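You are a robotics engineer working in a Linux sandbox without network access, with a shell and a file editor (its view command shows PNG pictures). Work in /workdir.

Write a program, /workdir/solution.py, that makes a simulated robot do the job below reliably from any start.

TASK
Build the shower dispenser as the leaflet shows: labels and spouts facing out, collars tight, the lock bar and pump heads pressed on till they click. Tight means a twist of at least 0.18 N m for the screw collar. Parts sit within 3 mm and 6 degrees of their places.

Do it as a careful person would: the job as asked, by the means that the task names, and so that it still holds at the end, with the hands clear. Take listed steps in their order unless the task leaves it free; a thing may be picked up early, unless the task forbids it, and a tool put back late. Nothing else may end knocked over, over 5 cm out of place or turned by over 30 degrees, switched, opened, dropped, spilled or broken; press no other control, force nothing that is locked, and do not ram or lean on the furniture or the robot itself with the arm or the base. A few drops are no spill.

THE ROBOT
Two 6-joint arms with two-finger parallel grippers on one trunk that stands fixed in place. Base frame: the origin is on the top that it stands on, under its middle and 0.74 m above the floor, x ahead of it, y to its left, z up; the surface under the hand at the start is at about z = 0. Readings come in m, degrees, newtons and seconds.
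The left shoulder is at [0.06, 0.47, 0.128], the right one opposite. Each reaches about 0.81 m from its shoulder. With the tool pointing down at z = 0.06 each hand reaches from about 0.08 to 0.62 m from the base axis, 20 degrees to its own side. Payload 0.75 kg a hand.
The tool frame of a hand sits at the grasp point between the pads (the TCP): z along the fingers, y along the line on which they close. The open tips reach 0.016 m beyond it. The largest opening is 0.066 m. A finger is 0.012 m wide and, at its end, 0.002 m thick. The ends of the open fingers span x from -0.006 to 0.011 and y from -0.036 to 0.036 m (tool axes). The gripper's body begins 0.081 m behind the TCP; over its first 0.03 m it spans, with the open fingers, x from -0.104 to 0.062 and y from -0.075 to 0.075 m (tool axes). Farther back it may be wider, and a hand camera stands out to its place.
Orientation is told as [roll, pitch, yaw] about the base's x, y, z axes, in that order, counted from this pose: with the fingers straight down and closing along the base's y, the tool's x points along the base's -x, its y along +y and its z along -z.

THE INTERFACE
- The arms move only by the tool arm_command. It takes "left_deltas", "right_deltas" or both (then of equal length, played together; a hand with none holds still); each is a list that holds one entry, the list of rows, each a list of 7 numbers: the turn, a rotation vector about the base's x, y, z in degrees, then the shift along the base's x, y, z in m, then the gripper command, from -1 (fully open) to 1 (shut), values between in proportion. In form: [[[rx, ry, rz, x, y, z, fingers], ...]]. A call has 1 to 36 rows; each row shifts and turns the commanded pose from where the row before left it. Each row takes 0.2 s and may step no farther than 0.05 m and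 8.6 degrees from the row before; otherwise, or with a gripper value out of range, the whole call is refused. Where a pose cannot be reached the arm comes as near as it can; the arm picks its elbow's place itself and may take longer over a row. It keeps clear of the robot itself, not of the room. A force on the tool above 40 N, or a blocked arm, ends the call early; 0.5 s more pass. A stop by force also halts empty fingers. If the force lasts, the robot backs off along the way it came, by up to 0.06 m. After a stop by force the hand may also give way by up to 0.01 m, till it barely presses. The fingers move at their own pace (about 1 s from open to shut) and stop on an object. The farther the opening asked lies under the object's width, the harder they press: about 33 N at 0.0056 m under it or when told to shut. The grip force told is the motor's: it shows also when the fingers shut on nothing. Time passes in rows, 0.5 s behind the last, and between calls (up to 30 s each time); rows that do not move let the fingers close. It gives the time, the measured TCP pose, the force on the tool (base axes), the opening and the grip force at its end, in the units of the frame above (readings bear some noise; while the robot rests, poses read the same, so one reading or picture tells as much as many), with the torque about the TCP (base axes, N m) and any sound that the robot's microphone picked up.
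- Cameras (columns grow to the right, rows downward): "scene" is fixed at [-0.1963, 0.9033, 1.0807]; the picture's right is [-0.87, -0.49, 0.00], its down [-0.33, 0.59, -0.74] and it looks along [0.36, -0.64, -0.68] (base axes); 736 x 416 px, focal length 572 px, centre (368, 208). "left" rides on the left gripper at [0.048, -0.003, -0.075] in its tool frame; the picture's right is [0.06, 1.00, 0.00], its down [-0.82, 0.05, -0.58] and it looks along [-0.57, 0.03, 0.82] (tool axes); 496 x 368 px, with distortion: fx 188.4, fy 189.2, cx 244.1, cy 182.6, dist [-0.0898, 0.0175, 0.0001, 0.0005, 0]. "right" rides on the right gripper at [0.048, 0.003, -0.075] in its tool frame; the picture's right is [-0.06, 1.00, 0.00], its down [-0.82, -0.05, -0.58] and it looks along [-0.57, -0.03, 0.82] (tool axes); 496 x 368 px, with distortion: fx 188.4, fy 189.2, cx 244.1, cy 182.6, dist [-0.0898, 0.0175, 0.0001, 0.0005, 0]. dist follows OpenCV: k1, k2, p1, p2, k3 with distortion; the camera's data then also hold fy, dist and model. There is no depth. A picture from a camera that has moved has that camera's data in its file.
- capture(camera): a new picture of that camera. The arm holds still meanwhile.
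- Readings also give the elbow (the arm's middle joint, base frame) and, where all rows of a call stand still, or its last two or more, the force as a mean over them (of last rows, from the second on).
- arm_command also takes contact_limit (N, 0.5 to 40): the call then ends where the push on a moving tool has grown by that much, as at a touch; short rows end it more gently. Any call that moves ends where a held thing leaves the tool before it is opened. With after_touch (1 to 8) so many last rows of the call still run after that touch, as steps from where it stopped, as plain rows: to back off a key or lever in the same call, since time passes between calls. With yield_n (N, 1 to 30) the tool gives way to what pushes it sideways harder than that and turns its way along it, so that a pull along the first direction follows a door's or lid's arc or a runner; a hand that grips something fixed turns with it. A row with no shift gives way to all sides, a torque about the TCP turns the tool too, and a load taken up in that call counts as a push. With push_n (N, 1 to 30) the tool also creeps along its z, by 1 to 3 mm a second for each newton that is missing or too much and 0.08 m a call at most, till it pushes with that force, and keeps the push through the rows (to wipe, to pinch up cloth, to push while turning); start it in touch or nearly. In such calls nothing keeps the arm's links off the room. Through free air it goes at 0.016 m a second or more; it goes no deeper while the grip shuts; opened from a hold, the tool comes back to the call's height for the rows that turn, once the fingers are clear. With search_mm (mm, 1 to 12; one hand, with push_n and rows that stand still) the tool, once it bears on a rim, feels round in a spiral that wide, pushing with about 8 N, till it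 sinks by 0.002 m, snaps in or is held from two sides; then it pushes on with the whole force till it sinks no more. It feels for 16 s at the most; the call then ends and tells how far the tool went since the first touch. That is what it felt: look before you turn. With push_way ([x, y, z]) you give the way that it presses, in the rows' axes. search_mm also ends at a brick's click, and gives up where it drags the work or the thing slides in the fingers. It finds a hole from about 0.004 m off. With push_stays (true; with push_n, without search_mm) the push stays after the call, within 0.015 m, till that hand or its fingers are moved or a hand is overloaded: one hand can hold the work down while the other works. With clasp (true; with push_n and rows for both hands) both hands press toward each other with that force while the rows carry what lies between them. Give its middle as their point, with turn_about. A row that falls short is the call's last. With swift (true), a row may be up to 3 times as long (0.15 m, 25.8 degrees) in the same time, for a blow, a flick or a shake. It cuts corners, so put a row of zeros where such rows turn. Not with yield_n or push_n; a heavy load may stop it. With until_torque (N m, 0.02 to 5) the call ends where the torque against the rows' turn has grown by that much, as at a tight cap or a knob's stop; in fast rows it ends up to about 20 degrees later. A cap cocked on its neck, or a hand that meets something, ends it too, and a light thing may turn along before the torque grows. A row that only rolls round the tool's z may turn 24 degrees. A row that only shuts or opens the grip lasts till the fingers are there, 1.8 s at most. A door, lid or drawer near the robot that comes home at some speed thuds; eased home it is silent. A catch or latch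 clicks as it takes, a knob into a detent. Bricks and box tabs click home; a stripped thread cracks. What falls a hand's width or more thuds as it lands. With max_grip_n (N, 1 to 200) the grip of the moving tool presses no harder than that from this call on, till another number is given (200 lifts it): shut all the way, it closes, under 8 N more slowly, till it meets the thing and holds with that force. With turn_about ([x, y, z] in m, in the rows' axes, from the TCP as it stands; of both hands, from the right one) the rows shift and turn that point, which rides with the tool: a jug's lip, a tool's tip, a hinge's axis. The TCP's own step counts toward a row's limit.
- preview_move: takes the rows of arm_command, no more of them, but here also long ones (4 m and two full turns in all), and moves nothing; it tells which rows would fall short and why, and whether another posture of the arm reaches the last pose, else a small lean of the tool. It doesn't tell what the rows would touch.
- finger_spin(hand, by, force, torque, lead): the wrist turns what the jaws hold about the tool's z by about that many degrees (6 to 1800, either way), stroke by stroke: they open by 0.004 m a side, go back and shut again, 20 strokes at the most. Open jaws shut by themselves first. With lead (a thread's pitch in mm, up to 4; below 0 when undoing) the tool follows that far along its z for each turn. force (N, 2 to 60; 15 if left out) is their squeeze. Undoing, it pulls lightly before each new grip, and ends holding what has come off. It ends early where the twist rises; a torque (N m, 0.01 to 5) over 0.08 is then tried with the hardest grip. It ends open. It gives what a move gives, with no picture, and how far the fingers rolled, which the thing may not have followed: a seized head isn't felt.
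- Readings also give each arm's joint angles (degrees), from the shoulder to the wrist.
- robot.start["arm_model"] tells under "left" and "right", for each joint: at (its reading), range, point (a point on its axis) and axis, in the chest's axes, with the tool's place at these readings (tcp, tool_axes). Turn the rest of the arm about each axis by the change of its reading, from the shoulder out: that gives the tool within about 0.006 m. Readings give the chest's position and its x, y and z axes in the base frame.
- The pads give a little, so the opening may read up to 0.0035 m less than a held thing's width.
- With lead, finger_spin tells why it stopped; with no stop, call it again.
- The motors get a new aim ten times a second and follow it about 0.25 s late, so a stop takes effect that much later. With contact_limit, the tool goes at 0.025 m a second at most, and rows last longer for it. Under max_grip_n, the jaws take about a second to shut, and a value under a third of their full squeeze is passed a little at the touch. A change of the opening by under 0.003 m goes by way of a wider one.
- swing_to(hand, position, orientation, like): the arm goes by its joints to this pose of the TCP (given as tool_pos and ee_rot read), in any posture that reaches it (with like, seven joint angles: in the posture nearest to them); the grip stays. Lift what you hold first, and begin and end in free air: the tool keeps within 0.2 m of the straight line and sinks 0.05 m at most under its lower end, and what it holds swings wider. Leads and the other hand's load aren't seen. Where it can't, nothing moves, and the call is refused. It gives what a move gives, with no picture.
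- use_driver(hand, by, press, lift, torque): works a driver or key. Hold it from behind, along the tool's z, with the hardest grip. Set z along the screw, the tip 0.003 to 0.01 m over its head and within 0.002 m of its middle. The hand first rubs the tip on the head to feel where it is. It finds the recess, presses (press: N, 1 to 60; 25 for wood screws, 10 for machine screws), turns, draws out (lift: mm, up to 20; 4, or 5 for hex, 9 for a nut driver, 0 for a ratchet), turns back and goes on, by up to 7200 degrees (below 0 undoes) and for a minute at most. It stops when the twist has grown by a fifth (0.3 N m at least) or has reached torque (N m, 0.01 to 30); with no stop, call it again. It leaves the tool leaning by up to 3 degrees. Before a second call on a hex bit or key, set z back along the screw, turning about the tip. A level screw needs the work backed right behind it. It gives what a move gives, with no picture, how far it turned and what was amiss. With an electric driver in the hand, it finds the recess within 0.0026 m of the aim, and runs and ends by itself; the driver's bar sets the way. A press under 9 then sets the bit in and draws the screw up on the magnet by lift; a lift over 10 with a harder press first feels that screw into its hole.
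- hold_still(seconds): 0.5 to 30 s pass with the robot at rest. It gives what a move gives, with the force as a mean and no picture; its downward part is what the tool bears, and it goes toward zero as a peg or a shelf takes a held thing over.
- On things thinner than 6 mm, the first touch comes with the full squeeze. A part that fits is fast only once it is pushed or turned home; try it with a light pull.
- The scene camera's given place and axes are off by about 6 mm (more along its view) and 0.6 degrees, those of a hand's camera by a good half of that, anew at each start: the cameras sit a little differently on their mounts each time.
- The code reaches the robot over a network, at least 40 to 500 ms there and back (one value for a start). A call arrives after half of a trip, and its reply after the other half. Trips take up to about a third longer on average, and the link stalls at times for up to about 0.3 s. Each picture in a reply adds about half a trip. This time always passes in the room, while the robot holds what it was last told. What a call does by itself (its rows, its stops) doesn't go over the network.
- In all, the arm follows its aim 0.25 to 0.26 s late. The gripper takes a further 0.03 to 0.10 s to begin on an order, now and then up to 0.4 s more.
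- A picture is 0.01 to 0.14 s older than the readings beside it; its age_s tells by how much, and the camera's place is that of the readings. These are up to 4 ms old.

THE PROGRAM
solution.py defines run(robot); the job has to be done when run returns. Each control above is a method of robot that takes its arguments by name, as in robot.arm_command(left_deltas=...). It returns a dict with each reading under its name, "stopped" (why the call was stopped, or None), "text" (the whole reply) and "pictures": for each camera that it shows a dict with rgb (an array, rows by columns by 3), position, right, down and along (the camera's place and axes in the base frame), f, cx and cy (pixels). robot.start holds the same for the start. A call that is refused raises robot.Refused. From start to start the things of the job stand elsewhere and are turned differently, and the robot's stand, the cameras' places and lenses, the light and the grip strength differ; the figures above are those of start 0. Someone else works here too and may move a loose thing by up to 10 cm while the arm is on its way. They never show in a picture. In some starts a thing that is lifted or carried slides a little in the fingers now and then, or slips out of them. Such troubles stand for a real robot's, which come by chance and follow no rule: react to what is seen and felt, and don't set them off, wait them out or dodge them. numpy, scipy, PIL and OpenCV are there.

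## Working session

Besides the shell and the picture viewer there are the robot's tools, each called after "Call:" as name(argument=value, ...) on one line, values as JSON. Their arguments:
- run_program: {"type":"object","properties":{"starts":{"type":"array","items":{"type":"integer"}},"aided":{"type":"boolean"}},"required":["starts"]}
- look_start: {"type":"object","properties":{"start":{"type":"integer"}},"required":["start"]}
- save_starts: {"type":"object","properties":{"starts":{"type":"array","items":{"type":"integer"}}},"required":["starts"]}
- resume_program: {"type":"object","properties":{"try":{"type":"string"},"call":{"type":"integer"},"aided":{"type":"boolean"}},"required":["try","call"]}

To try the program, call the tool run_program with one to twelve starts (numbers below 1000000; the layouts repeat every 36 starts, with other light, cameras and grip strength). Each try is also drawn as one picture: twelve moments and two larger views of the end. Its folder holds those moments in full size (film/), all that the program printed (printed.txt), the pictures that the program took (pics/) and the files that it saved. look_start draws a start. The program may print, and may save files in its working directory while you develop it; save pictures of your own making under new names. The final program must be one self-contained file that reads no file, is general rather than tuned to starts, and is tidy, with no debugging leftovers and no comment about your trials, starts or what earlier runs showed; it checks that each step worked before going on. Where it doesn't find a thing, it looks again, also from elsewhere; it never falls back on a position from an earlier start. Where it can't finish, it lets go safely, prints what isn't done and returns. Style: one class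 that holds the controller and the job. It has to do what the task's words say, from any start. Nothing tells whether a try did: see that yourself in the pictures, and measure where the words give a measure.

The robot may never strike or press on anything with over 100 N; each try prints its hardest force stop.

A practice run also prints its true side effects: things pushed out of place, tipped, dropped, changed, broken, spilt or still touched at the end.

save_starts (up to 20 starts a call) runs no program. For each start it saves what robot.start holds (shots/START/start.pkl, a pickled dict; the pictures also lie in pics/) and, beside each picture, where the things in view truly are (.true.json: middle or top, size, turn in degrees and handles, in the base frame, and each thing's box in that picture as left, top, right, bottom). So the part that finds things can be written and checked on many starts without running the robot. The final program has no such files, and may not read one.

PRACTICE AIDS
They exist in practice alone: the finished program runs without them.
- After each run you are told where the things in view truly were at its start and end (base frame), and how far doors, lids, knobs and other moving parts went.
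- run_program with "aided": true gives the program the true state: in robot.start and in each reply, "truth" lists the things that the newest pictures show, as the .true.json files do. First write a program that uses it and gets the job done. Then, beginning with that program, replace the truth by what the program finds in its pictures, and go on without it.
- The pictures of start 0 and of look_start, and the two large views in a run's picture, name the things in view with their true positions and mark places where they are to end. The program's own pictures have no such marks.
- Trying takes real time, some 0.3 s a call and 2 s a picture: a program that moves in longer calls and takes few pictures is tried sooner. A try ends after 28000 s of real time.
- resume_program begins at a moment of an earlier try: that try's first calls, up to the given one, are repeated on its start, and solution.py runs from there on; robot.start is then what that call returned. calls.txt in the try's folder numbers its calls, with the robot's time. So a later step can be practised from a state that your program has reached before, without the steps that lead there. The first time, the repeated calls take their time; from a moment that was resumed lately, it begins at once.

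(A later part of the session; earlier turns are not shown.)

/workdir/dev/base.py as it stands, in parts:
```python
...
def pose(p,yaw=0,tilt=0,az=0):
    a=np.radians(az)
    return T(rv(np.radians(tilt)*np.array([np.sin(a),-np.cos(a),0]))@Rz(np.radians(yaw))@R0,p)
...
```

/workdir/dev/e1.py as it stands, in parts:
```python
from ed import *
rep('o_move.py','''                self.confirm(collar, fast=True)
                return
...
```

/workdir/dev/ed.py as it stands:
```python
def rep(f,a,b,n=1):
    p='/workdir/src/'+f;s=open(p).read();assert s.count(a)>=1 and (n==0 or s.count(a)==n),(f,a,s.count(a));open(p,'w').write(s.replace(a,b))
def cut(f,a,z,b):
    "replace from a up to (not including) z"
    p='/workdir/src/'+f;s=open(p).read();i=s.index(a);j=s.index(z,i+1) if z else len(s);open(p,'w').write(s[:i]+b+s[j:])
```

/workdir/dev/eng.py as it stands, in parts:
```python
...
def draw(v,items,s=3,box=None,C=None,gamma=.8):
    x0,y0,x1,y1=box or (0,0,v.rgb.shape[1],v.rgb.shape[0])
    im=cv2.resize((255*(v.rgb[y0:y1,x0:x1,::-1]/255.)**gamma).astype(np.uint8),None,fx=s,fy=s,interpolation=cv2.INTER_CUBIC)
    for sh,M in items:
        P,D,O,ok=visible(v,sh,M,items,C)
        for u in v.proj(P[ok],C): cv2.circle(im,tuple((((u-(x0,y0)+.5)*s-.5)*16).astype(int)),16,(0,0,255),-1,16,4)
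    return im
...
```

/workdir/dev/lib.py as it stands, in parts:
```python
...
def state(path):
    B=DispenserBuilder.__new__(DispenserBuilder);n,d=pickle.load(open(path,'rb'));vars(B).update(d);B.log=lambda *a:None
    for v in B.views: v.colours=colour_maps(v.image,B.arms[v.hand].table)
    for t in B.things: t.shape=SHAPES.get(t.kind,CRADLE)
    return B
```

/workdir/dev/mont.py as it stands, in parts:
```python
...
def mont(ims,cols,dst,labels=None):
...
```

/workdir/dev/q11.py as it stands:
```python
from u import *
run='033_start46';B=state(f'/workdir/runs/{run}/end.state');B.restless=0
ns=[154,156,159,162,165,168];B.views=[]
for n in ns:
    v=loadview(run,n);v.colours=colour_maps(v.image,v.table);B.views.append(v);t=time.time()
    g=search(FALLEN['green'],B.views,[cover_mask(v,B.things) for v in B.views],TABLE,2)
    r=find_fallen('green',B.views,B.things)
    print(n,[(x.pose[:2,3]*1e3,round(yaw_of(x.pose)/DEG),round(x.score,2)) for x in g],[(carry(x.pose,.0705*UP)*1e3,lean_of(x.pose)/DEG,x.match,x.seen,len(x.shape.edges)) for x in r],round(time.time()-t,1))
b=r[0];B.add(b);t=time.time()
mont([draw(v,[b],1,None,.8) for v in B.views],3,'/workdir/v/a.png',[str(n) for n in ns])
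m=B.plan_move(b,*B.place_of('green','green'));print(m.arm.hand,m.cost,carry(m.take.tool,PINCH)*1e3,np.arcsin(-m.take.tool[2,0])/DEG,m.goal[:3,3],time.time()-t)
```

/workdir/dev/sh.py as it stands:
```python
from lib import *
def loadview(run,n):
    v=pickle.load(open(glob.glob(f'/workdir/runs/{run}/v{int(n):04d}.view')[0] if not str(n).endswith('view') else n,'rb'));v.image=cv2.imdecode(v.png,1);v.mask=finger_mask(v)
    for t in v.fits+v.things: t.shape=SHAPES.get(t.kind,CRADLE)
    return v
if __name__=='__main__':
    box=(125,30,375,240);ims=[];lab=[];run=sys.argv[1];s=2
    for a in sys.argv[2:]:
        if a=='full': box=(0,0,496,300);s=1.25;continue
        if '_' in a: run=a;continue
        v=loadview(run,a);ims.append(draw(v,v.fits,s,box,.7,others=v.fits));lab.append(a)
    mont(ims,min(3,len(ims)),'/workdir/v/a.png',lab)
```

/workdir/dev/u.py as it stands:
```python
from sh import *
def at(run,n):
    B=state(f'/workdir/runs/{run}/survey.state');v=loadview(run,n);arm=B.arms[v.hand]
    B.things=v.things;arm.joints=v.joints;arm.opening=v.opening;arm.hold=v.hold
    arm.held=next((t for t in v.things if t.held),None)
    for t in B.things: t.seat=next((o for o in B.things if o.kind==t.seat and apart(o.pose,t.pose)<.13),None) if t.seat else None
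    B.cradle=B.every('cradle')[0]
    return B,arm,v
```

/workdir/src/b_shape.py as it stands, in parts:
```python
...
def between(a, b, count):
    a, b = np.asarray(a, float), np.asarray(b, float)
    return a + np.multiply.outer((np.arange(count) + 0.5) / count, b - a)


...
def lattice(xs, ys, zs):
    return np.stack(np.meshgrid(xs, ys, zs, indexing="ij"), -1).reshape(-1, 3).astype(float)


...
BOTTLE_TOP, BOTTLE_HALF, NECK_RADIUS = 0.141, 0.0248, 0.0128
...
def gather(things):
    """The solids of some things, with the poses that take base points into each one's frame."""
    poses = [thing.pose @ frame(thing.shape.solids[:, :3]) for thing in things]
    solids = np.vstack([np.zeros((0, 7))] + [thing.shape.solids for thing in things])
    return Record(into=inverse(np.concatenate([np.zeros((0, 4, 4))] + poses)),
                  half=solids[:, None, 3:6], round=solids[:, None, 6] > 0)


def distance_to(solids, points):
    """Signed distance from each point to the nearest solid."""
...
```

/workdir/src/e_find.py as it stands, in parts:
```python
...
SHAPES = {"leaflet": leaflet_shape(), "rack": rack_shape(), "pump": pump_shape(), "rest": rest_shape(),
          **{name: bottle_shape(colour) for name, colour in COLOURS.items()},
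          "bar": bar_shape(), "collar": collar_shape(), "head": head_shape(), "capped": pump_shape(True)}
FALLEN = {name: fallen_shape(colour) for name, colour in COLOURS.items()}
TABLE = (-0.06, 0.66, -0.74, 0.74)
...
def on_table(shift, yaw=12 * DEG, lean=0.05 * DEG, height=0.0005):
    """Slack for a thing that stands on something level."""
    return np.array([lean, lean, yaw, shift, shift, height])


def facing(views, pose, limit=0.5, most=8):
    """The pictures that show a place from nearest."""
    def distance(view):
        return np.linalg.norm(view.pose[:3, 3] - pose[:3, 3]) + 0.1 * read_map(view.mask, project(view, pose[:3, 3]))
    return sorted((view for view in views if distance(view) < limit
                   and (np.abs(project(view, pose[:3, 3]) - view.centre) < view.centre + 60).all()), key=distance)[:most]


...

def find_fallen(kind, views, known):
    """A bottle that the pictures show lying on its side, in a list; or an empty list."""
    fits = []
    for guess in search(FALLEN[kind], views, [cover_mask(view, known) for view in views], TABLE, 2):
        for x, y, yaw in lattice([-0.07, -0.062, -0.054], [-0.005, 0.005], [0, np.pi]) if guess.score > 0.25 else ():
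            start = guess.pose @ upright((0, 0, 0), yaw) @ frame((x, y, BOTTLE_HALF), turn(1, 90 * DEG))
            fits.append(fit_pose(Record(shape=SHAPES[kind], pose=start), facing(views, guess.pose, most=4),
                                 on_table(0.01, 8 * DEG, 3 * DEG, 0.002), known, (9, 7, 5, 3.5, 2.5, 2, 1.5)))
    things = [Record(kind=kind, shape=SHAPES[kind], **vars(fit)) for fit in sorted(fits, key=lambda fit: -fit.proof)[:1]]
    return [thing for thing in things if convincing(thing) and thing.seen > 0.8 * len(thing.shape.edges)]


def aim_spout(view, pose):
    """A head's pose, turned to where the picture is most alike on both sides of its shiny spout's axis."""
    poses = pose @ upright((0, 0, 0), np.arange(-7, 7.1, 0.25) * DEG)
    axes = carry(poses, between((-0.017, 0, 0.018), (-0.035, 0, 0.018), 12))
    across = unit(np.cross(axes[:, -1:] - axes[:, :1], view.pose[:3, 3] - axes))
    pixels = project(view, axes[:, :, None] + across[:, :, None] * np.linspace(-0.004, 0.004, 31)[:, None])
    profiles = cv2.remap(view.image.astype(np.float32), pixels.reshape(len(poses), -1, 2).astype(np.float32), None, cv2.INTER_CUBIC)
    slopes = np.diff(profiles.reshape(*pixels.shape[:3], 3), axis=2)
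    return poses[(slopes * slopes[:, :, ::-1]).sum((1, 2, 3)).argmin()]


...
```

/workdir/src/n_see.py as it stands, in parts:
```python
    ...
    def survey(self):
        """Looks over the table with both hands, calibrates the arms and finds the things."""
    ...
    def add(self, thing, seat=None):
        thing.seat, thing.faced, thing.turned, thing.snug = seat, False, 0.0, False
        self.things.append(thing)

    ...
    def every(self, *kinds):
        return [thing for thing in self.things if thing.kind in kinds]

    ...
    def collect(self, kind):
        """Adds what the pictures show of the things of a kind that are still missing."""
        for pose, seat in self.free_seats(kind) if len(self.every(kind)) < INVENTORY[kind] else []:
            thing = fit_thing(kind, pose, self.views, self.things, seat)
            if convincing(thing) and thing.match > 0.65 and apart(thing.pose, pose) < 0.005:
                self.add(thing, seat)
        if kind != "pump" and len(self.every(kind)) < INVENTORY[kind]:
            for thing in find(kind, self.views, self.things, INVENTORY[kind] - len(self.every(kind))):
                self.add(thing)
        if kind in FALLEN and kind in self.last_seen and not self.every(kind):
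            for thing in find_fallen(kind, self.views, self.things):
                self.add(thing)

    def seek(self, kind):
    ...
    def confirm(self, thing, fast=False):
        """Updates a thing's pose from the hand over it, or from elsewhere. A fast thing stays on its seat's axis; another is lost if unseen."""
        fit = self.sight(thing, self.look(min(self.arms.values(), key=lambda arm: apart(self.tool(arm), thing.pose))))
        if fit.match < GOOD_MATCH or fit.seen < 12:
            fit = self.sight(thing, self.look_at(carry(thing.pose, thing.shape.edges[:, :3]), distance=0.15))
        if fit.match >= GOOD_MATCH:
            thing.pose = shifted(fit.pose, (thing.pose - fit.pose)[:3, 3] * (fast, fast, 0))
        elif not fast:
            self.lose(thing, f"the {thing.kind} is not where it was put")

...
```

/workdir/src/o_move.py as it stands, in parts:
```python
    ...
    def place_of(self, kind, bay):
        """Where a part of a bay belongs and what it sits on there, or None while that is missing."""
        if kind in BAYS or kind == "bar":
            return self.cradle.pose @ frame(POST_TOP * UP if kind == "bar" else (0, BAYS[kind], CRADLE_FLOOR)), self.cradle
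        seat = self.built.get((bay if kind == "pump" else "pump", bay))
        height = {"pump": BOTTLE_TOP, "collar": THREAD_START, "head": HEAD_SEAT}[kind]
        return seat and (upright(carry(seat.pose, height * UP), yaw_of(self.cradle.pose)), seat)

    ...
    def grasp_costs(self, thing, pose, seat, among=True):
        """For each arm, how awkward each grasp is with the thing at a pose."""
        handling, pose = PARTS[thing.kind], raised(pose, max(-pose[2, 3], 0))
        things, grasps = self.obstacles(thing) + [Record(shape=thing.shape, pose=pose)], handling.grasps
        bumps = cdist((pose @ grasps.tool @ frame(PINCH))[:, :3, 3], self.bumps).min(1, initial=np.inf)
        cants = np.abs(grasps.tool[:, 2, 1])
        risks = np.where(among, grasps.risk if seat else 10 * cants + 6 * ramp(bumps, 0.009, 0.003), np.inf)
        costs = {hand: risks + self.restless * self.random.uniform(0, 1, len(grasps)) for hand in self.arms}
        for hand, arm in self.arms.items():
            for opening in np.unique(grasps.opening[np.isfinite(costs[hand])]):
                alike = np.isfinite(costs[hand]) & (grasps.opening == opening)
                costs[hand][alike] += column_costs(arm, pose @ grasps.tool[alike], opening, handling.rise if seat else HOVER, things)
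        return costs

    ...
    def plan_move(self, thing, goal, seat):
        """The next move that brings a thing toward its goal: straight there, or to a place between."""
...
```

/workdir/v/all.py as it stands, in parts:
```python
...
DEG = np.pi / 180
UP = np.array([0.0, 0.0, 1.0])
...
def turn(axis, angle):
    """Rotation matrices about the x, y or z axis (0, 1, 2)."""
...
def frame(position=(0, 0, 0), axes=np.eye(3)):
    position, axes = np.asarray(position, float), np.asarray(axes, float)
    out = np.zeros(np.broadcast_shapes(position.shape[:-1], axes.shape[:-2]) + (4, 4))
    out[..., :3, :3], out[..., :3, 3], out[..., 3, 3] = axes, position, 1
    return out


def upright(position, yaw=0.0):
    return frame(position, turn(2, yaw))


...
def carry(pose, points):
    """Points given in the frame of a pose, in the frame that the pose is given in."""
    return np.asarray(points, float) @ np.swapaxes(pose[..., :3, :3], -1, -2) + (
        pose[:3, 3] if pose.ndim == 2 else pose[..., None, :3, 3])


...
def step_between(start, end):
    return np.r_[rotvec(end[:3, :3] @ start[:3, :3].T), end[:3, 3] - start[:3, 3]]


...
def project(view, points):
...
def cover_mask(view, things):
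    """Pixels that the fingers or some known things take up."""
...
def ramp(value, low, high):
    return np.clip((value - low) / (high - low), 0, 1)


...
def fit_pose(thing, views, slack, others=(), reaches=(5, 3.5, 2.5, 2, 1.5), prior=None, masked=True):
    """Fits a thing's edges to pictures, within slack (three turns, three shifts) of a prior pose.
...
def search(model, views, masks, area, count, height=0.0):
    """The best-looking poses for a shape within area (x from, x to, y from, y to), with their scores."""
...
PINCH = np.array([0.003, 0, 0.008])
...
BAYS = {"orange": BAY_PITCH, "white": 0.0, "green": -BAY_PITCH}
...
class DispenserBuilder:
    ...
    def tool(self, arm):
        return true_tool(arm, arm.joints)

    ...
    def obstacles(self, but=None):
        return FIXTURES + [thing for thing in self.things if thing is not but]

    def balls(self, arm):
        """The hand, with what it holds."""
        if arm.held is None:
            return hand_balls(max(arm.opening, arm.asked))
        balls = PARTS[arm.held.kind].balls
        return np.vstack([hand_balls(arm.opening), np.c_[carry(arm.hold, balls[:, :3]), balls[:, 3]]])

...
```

View /workdir/v/a.png

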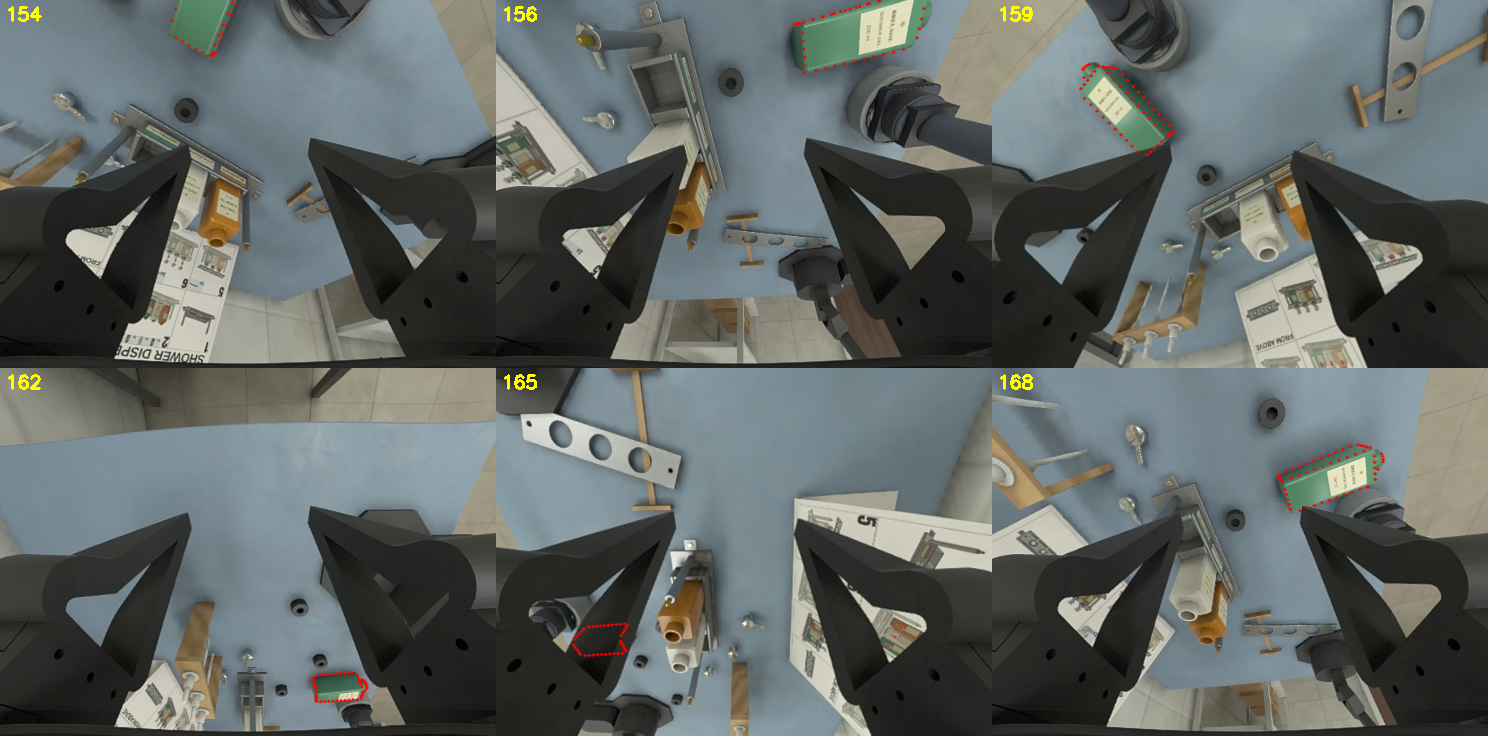

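```bash
cd /workdir/dev; cat > q12.py <<'E'
from u import *
run='033_start46';B=state(f'/workdir/runs/{run}/end.state');B.restless=0
ims=[];lab=[]
P=upright((.0635,-.0955,0),187*DEG)@frame((-.0705,0,BOTTLE_HALF),turn(1,90*DEG))
for f in sorted(glob.glob(f'../runs/{run}/v0*.view')):
    n=int(f[-9:-5])
    if n<150: continue
    v=loadview(run,n)
    fit=max((fit_pose(Record(shape=SHAPES['green'],pose=P@frame((0,0,d))),[v],on_table(.004,5*DEG,.3*DEG,.0008),B.things,(9,6,4,3,2,1.5,1.5)) for d in (-.005,0,.005)),key=lambda f:f.proof)
    d=np.linalg.norm(v.pose[:3,3]-P[:3,3])
    if fit.seen>35 and d<.4:
        print(n,v.hand,'%.2f %.2f/%d'%(d,fit.match,fit.seen),step_between(P,fit.pose)*np.r_[[1/DEG]*3,[1e3]*3]);fit.shape=SHAPES['green']
        u=np.clip(project(v,carry(P,.07*UP)),66,(430,302)).astype(int);ims.append(draw(v,[fit],3,(u[0]-66,u[1]-66,u[0]+66,u[1]+66)));lab.append(str(n))
mont(ims[:8],4,'/workdir/v/a.png',lab)
E
python3 q12.py
```

```text
156 right 0.27 0.81/38 [-0.03  0.05 -0.53 -2.53  2.04  0.2 ]
159 left 0.32 0.73/49 [-0.   -0.02 -0.73 -2.27  2.41 -0.08]
168 right 0.30 0.84/51 [-0.03 -0.04 -0.9  -2.83  2.18 -0.09]
215 right 0.32 0.66/51 [ 0.01  0.06 -0.57 -1.05  2.1   0.33]
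220 right 0.33 0.78/41 [ 0.   -0.04 -0.63 -2.74  1.8  -0.21]
```

View /workdir/v/a.png

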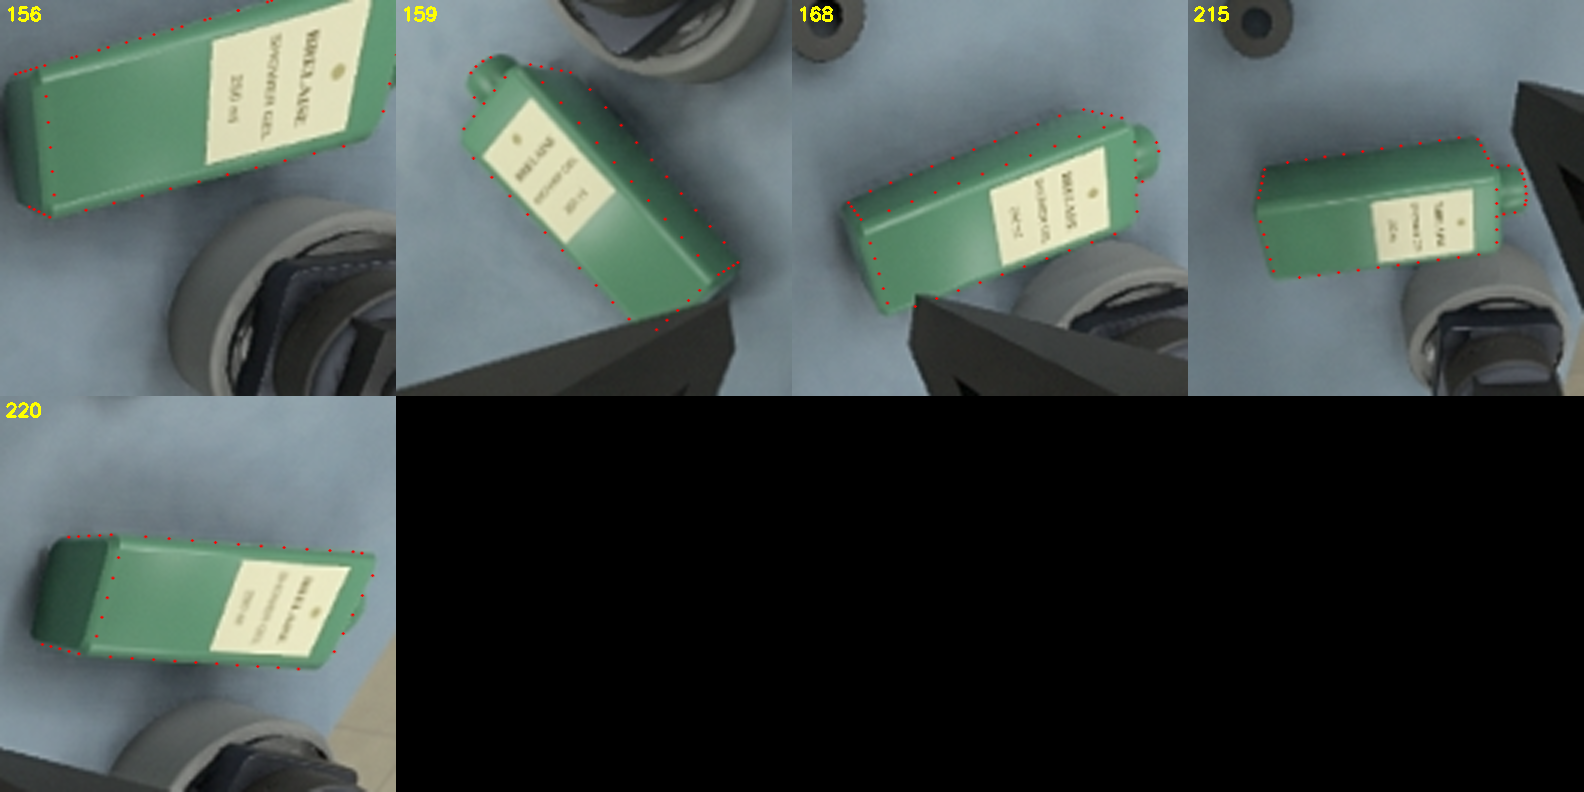

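```bash
cd /workdir/dev; cat > e.py <<'E'
from ed import *
cut('e_find.py','def find_fallen(','def aim_spout','''def find_fallen(kind, views, known):
    """A bottle that the pictures show lying on its side, or None."""
    fits = []
    for guess in search(FALLEN[kind], views, [cover_mask(view, known) for view in views], TABLE, 2):
        for x, y, yaw in lattice([-0.072, -0.062, -0.052], [-0.005, 0.005], [0, np.pi]) if guess.score > 0.4 else ():
            start = guess.pose @ upright((0, 0, 0), yaw) @ frame((x, y, BOTTLE_HALF), turn(1, 90 * DEG))
            fits.append(fit_pose(Record(shape=SHAPES[kind], pose=start), facing(views, guess.pose, most=2),
                                 on_table(0.01, 8 * DEG, 2 * DEG, 0.002), known, (9, 7, 5, 3.5, 2.5, 2, 1.5)))
    things = [Record(kind=kind, shape=SHAPES[kind], **vars(fit)) for fit in fits if fit.match > 0.62]
    return max(filter(convincing, things), key=lambda thing: thing.proof, default=None)


''')
rep('n_see.py','''            for thing in find_fallen(kind, self.views, self.things):
                self.add(thing)
''','''            thing = find_fallen(kind, self.views, self.things)
            if thing is not None:
                self.add(thing)
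''')
cut('o_move.py','        bumps = cdist(','        costs = {hand','''        places, cants = (pose @ grasps.tool @ frame(PINCH))[:, :3, 3], np.abs(grasps.tool[:, 2, 1])
        balanced = np.linalg.norm((places - carry(pose, handling.balls[:, :3].mean(0)))[:, :2], axis=1) < 0.04
        bumps = cdist(places, self.bumps).min(1, initial=np.inf)
        risks = np.where(among & balanced, grasps.risk if seat else 10 * cants + 6 * ramp(bumps, 0.009, 0.003), np.inf)
''')
rep('n_see.py','distance=0.15))','distance=0.15 if thing.seat else 0.2))')
E
python3 e.py; python3 q11.py; python3 q5.py 032_start31; cat > q13.py <<'E'
from u import *
rng=np.random.default_rng(1)
for run in sys.argv[1:]:
    B=state(f'/workdir/runs/{run}/survey.state');B.restless=0;B.bumps=np.zeros((0,3));res=[]
    for kind in BAYS:
        b=B.every(kind)[0];p0=b.pose
        for k in range(3):
            for _ in range(50):
                p=upright(p0[:3,3],rng.uniform(0,6.28))@frame((.03,0,BOTTLE_HALF),turn(1,90*DEG))
                if (distance_to(gather(B.obstacles(b)[1:]),carry(p,between((0,0,.01),(0,0,.14),8)))>.027).all(): break
            else: continue
            b.pose=p
            try:
                m=B.plan_move(b,*B.place_of(kind,kind));res.append('%s%.0f/%.0f'%(m.arm.hand[0],m.cost,np.arcsin(-m.take.tool[2,0])/DEG))
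            except Setback: res.append('NONE(%.2f %.2f %.0f)'%(*carry(p,.07*UP)[:2],np.arctan2(p[1,2],p[0,2])/DEG));B.things.append(b)
        b.pose,b.seat=B.place_of(kind,kind)
    print(run,*res,flush=True)
E
echo 033_start31 033_start32 033_start33 033_start43 033_start46 033_start51 033_start59 033_start65 | tr ' ' '\n' | xargs -P2 -n4 python3 q13.py
```

```text
032_start31 lean 18 left 7.4 [ -0.   -25.     6.87] cant 6 lean -0 [179.93 304.47  13.44] 6s
032_start31 lean 12 left 7.3 [ -0.   -25.     6.87] cant -6 lean -0 [179.93 304.47  13.44] 8s
032_start31 lean 15 left 7.3 [ 0.   25.    6.87] cant -6 lean -0 [179.93 304.47  13.44] 7s
032_start31 lean 22 left 10.4 [ 0.   25.    4.05] cant -12 lean -0 [179.93 304.47  13.44] 3s
032_start31 8 no grasp brings the bar to its place
033_start46 NONE(0.53 0.09 -18) l8/50 NONE(0.53 0.09 -19) NONE(0.05 0.24 112) l8/50 l8/50 l8/50 r8/50 l9/60
033_start31 l8/50 l8/50 NONE(0.29 0.30 152) NONE(0.36 -0.08 -89) r9/60 l9/50 l13/40 l8/50 l8/50
033_start51 NONE(0.25 0.39 163) l8/50 NONE(0.27 0.41 145) l9/-30 l9/50 l8/50 NONE(0.33 0.08 175) NONE(0.52 0.05 -7) NONE(0.52 0.04 -14)
033_start32 l8/50 l14/60 l10/60 l8/50 NONE(0.53 0.30 -81) l8/50 l8/50 NONE(0.46 0.08 53) l8/50
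033_start59 l8/50 NONE(0.37 0.08 -11) l8/50 r9/60 l10/-30 l8/50 r11/60 l8/50 r9/60
033_start33 r9/60 l13/60 l8/50 l8/50 l8/50 l8/50 r8/50 r9/50 r8/50
033_start65 l8/50 l8/50 l8/50 l8/50 l8/50 l8/60 NONE(0.40 0.01 -128) NONE(0.45 -0.00 -101) l8/60
033_start43 NONE(0.11 0.27 88) NONE(0.13 0.27 76) l8/50 l9/50 l10/60 l8/50 r8/50 l8/50 NONE(0.14 -0.09 -99)Traceback (most recent call last):
  File "/workdir/dev/q11.py", line 8, in <module>
    print(n,[(x.pose[:2,3]*1e3,round(yaw_of(x.pose)/DEG),round(x.score,2)) for x in g],[(carry(x.pose,.0705*UP)*1e3,lean_of(x.pose)/DEG,x.match,x.seen,len(x.shape.edges)) for x in r],round(time.time()-t,1))
                                                                                                                                                                                    ^
TypeError: 'NoneType' object is not iterable
```

```bash
cd /workdir; ls; ls dev src; wc -l src/*; cat dev/dbg.py; cat dev/mk.py; cat dev/q11.py
```

```text
__pycache__
dev
pics
runs
shots
solution.py
src
start0
v
dev:
aims.py
ba.py
ba0.py
ba1.py
ba2.py
base.py
cal.py
dbg.py
dim.py
dims.py
drift.py
e.py
e1.py
ed.py
eng.py
ex1.py
ex10.py
ex11.py
ex2.py
ex3.py
ex4.py
ex5.py
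ex6.py
ex7.py
ex8.py
ex9.py
f1.py
fd.py
hb.py
hc.py
hcol.py
hh.py
hl.py
hp.py
hp2.py
hp3.py
k1.py
kin.py
lay.py
lg.py
lib.py
ll.py
mk.py
mont.py
q1.py
q10.py
q11.py
q12.py
q13.py
q2.py
q3.py
q4.py
q5.py
q6.py
q7.py
q8.py
q9.py
rs.py
sh.py
solution_028.py
src_023
src_027
src_028
src_030
src_032
src_033
st.py
t.py
t1.py
t2.py
t3.py
u.py
up.py
v1.py
z.py
zoom.py

src:
a_geo.py
b_shape.py
c_vis.py
d_cal.py
e_find.py
f_plan.py
m_ctl.py
n_see.py
o_move.py
   177 src/a_geo.py
   267 src/b_shape.py
   208 src/c_vis.py
   124 src/d_cal.py
   139 src/e_find.py
   208 src/f_plan.py
   223 src/m_ctl.py
   180 src/n_see.py
   393 src/o_move.py
  1919 total
import resource,sys,pickle,time,os,traceback
np.set_printoptions(suppress=True,linewidth=200,precision=1)
class Proxy:
    def __init__(s,robot): s.robot=robot;s.start=robot.start;s.Refused=robot.Refused;s.n=0;s.truth=robot.start.get('truth') or [];s.out=lambda *a:None
    def __getattr__(s,name):
        def call(**k):
            try: r=getattr(s.robot,name)(**k)
            except s.Refused as e: s.out('  # REFUSED',name,str(e)[:200]);raise
            s.n+=1;s.last=r
            if name=='capture' and r.get('truth'): s.truth=r['truth']
            if name!='capture':
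                odd={a:(b.split('; the commanded')[0] if isinstance(b,str) else b) for a,b in r.items() if b and not a.startswith(('stopped in','left','right','chest','clock','text','truth','pictures','stops so far'))}
                if odd: s.out('  #',name,odd)
            return r
        return call
def fmt(x):
    if isinstance(x,(float,np.floating)): return '%.1f'%(x*1e3) if abs(x)<.2 else '%.1f'%x
    if isinstance(x,tuple): return '('+' '.join(map(fmt,x))+')'
    return str(x)
def gs(g): return 'l%.0f y%.0f z%.1f'%(np.arcsin(-g.tool[2,0])/DEG,yaw_of(g.tool)/DEG+180,carry(g.tool,PINCH)[2]*1e3)
TN={'orange':'orange','white':'white','green':'green','pump':'dip tube','collar':'collar','head':'head','bar':'lock bar'}
class Dev(DispenserBuilder):
    depth=0;nf=0
    def __init__(s,robot):
        s.file=open('log.txt','w');p=Proxy(robot);p.out=s.log;s.last_view=None;super().__init__(p)
    def log(s,tag,*a):
        s.file.write(f'{s.robot.n} {tag} '+' '.join(map(fmt,a))+'\n');s.file.flush()
    def truth(s,t,pose=None):
        p=(t.pose if pose is None else pose)[:3,3];c=[x for x in s.robot.truth if TN.get(t.kind,'?') in x['name']]
        if not c: return ''
        x=min(c,key=lambda x:np.linalg.norm(np.array(x['centre'])[:2]-p[:2]));return 'T %s y%.0f t%.0f z%s'%(x['centre'],x['yaw'],x['tilt'],x['foot_top_z'][0])
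    def logfit(s,tag,t,before,f):
        d=step_between(before,f.pose);s.log(tag,t.kind,'m%.2f/%d'%(f.match,f.seen),d[:3]/DEG,d[3:]*1e3,s.truth(t,f.pose),f.pose[2,3]+1e-9 if f.pose[2,3]<.2 else '')
    def sight(s,t,view,*a):
        s.depth+=1;f=super().sight(t,view,*a);s.depth-=1
        if not s.depth: s.logfit('sight/'+sys._getframe(1).f_code.co_name,t,t.pose,f);s.last_view.fits.append(Record(kind=t.kind,pose=f.pose));s.keep()
        return f
    def sight_held(s,arm,view):
        before=view.tool@arm.hold;f=super().sight_held(arm,view);s.logfit('held',arm.held,before,f);view.fits.append(Record(kind=arm.held.kind,pose=f.pose));s.keep();return f
    def aim(s,arm,aims,**k):
        q,l=arm.joints.copy(),arm.lead.copy();r=super().aim(arm,aims,**k)
        with open('aims.pkl','ab') as f: pickle.dump((s.robot.n,arm.hand,sys._getframe(1).f_code.co_name,sys._getframe(2).f_code.co_name,q,l,aims[-1],arm.joints.copy(),arm.force.copy()),f)
        return r
    def picture(s,arm):
        v=s.last_view=super().picture(arm);v.fits=[];v.n=s.robot.n;v.table=arm.table;v.hold=getattr(arm,'hold',None);v.truth=s.robot.truth
        v.things=[Record(kind=t.kind,pose=t.pose.copy(),held=t is arm.held,seat=getattr(t.seat,'kind',None)) for t in s.things]
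        if s.things: s.keep()
        return v
    def keep(s):
        v=s.last_view;d=Record(**{k:x for k,x in vars(v).items() if k not in('colours','image','mask')});d.png=cv2.imencode('.png',v.image.astype(np.uint8))[1];pickle.dump(d,open('v%04d.view'%v.n,'wb'))
    def lower(s,arm,pose,point=PINCH,*a,**k):
        m=s.miss(arm,pose,point);r=super().lower(arm,pose,point,*a,**k);s.log('lower',m,s.miss(arm,pose,point),arm.force);return r
    def press(s,arm,F):
        p=s.tool(arm);super().press(arm,F);s.log('press',F,step_between(p,s.tool(arm))[3:]*1e3,arm.force)
    def roll(s,arm,angle,*a,**k):
        p,q=s.tool(arm),arm.joints[5];r=super().roll(arm,angle,*a,**k);s.log('roll',round(angle/DEG),round((arm.joints[5]-q)/DEG),step_between(p,s.tool(arm))[3:]*1e3,arm.force,'tq %.2f'%s.reading[arm.hand+'_torque'][2],'lead %.1f'%(arm.lead[5]/DEG));return r
    def feel_in(s,arm,target,points,play):
        n=s.robot.n;m=s.miss(arm,target,points);r=super().feel_in(arm,target,points,play);s.log('feel',arm.held.kind,r,s.robot.n-n,m,(np.reshape(carry(s.tool(arm),points)-carry(target,points),(-1,3)).mean(0)@turn(2,yaw_of(s.tool(arm))))*1e3);return r
    def shut_fingers(s,arm,*a):
        super().shut_fingers(arm,*a);s.log('shut',arm.opening,str(s.reading[arm.hand+'_grip_force']))
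    def plan_move(s,t,goal,seat):
        m=super().plan_move(t,goal,seat);s.log('MOVE',t.kind,m.arm.hand,'%.1f'%m.cost,gs(m.take),gs(m.leave),'' if m.goal is goal else 'RELAY %s'%(m.goal[:3,3]*1e3),'t',round(s.reading['clock']));return m
    def add(s,t,seat=None):
        super().add(t,seat);s.log('add',t.kind,t.pose[:3,3]*1e3,round(yaw_of(t.pose)/DEG),round(lean_of(t.pose)/DEG),'m%.2f/%d'%(getattr(t,'match',1),getattr(t,'seen',0)),s.truth(t))
    def look_at(s,*a,**k):
        s.log('look_at',sys._getframe(1).f_code.co_name);return super().look_at(*a,**k)
    def insist(s,step,*a):
        def traced():
            try: step()
            except Setback as e:
                s.log('SETBACK',e,s.reading['clock']);s.nf+='not found' in str(e)
                if s.nf>=2 or s.reading['clock']>2400: s.save('end');raise RuntimeError('dev abort')
                raise
        return super().insist(traced,*a)
    def survey(s):
        super().survey();s.save('survey')
    def save(s,name):
        d={k:v for k,v in vars(s).items() if k not in('robot','file','reading','last_view')}
        keep=[(v,v.image,v.colours) for v in s.views+[a.lens for a in s.arms.values()]]
        for v,im,_ in keep: v.image=im.astype(np.uint8);v.colours=None
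        pickle.dump((s.robot.n,d),open(name+'.state','wb'))
        for v,im,c in keep: v.image=im;v.colours=c
        s.log('saved',name,'t',round(s.reading['clock']),'cpu',round(time.process_time()),'MB',resource.getrusage(0).ru_maxrss//1024)
def run(robot):
    B=Dev(robot);B.build();B.save('end');B.robot.capture(camera='scene')
    for t in B.robot.truth: B.log('END',t['name'],t['centre'],str(t['yaw']),str(t['tilt']),t['foot_top_z'])
import glob,sys
s=''.join(open(f).read() for f in sorted(glob.glob('/workdir/src/[a-z]_*.py')))
for f in sys.argv[1:]: s+='\n\n'+open(f).read()
open('/workdir/solution.py','w').write(s);compile(s,'solution.py','exec');print(len(s.splitlines()),'lines')
from u import *
run='033_start46';B=state(f'/workdir/runs/{run}/end.state');B.restless=0
ns=[154,156,159,162,165,168];B.views=[]
for n in ns:
    v=loadview(run,n);v.colours=colour_maps(v.image,v.table);B.views.append(v);t=time.time()
    g=search(FALLEN['green'],B.views,[cover_mask(v,B.things) for v in B.views],TABLE,2)
    r=find_fallen('green',B.views,B.things)
    print(n,[(x.pose[:2,3]*1e3,round(yaw_of(x.pose)/DEG),round(x.score,2)) for x in g],[(carry(x.pose,.0705*UP)*1e3,lean_of(x.pose)/DEG,x.match,x.seen,len(x.shape.edges)) for x in r],round(time.time()-t,1))
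b=r[0];B.add(b);t=time.time()
mont([draw(v,[b],1,None,.8) for v in B.views],3,'/workdir/v/a.png',[str(n) for n in ns])
m=B.plan_move(b,*B.place_of('green','green'));print(m.arm.hand,m.cost,carry(m.take.tool,PINCH)*1e3,np.arcsin(-m.take.tool[2,0])/DEG,m.goal[:3,3],time.time()-t)
```

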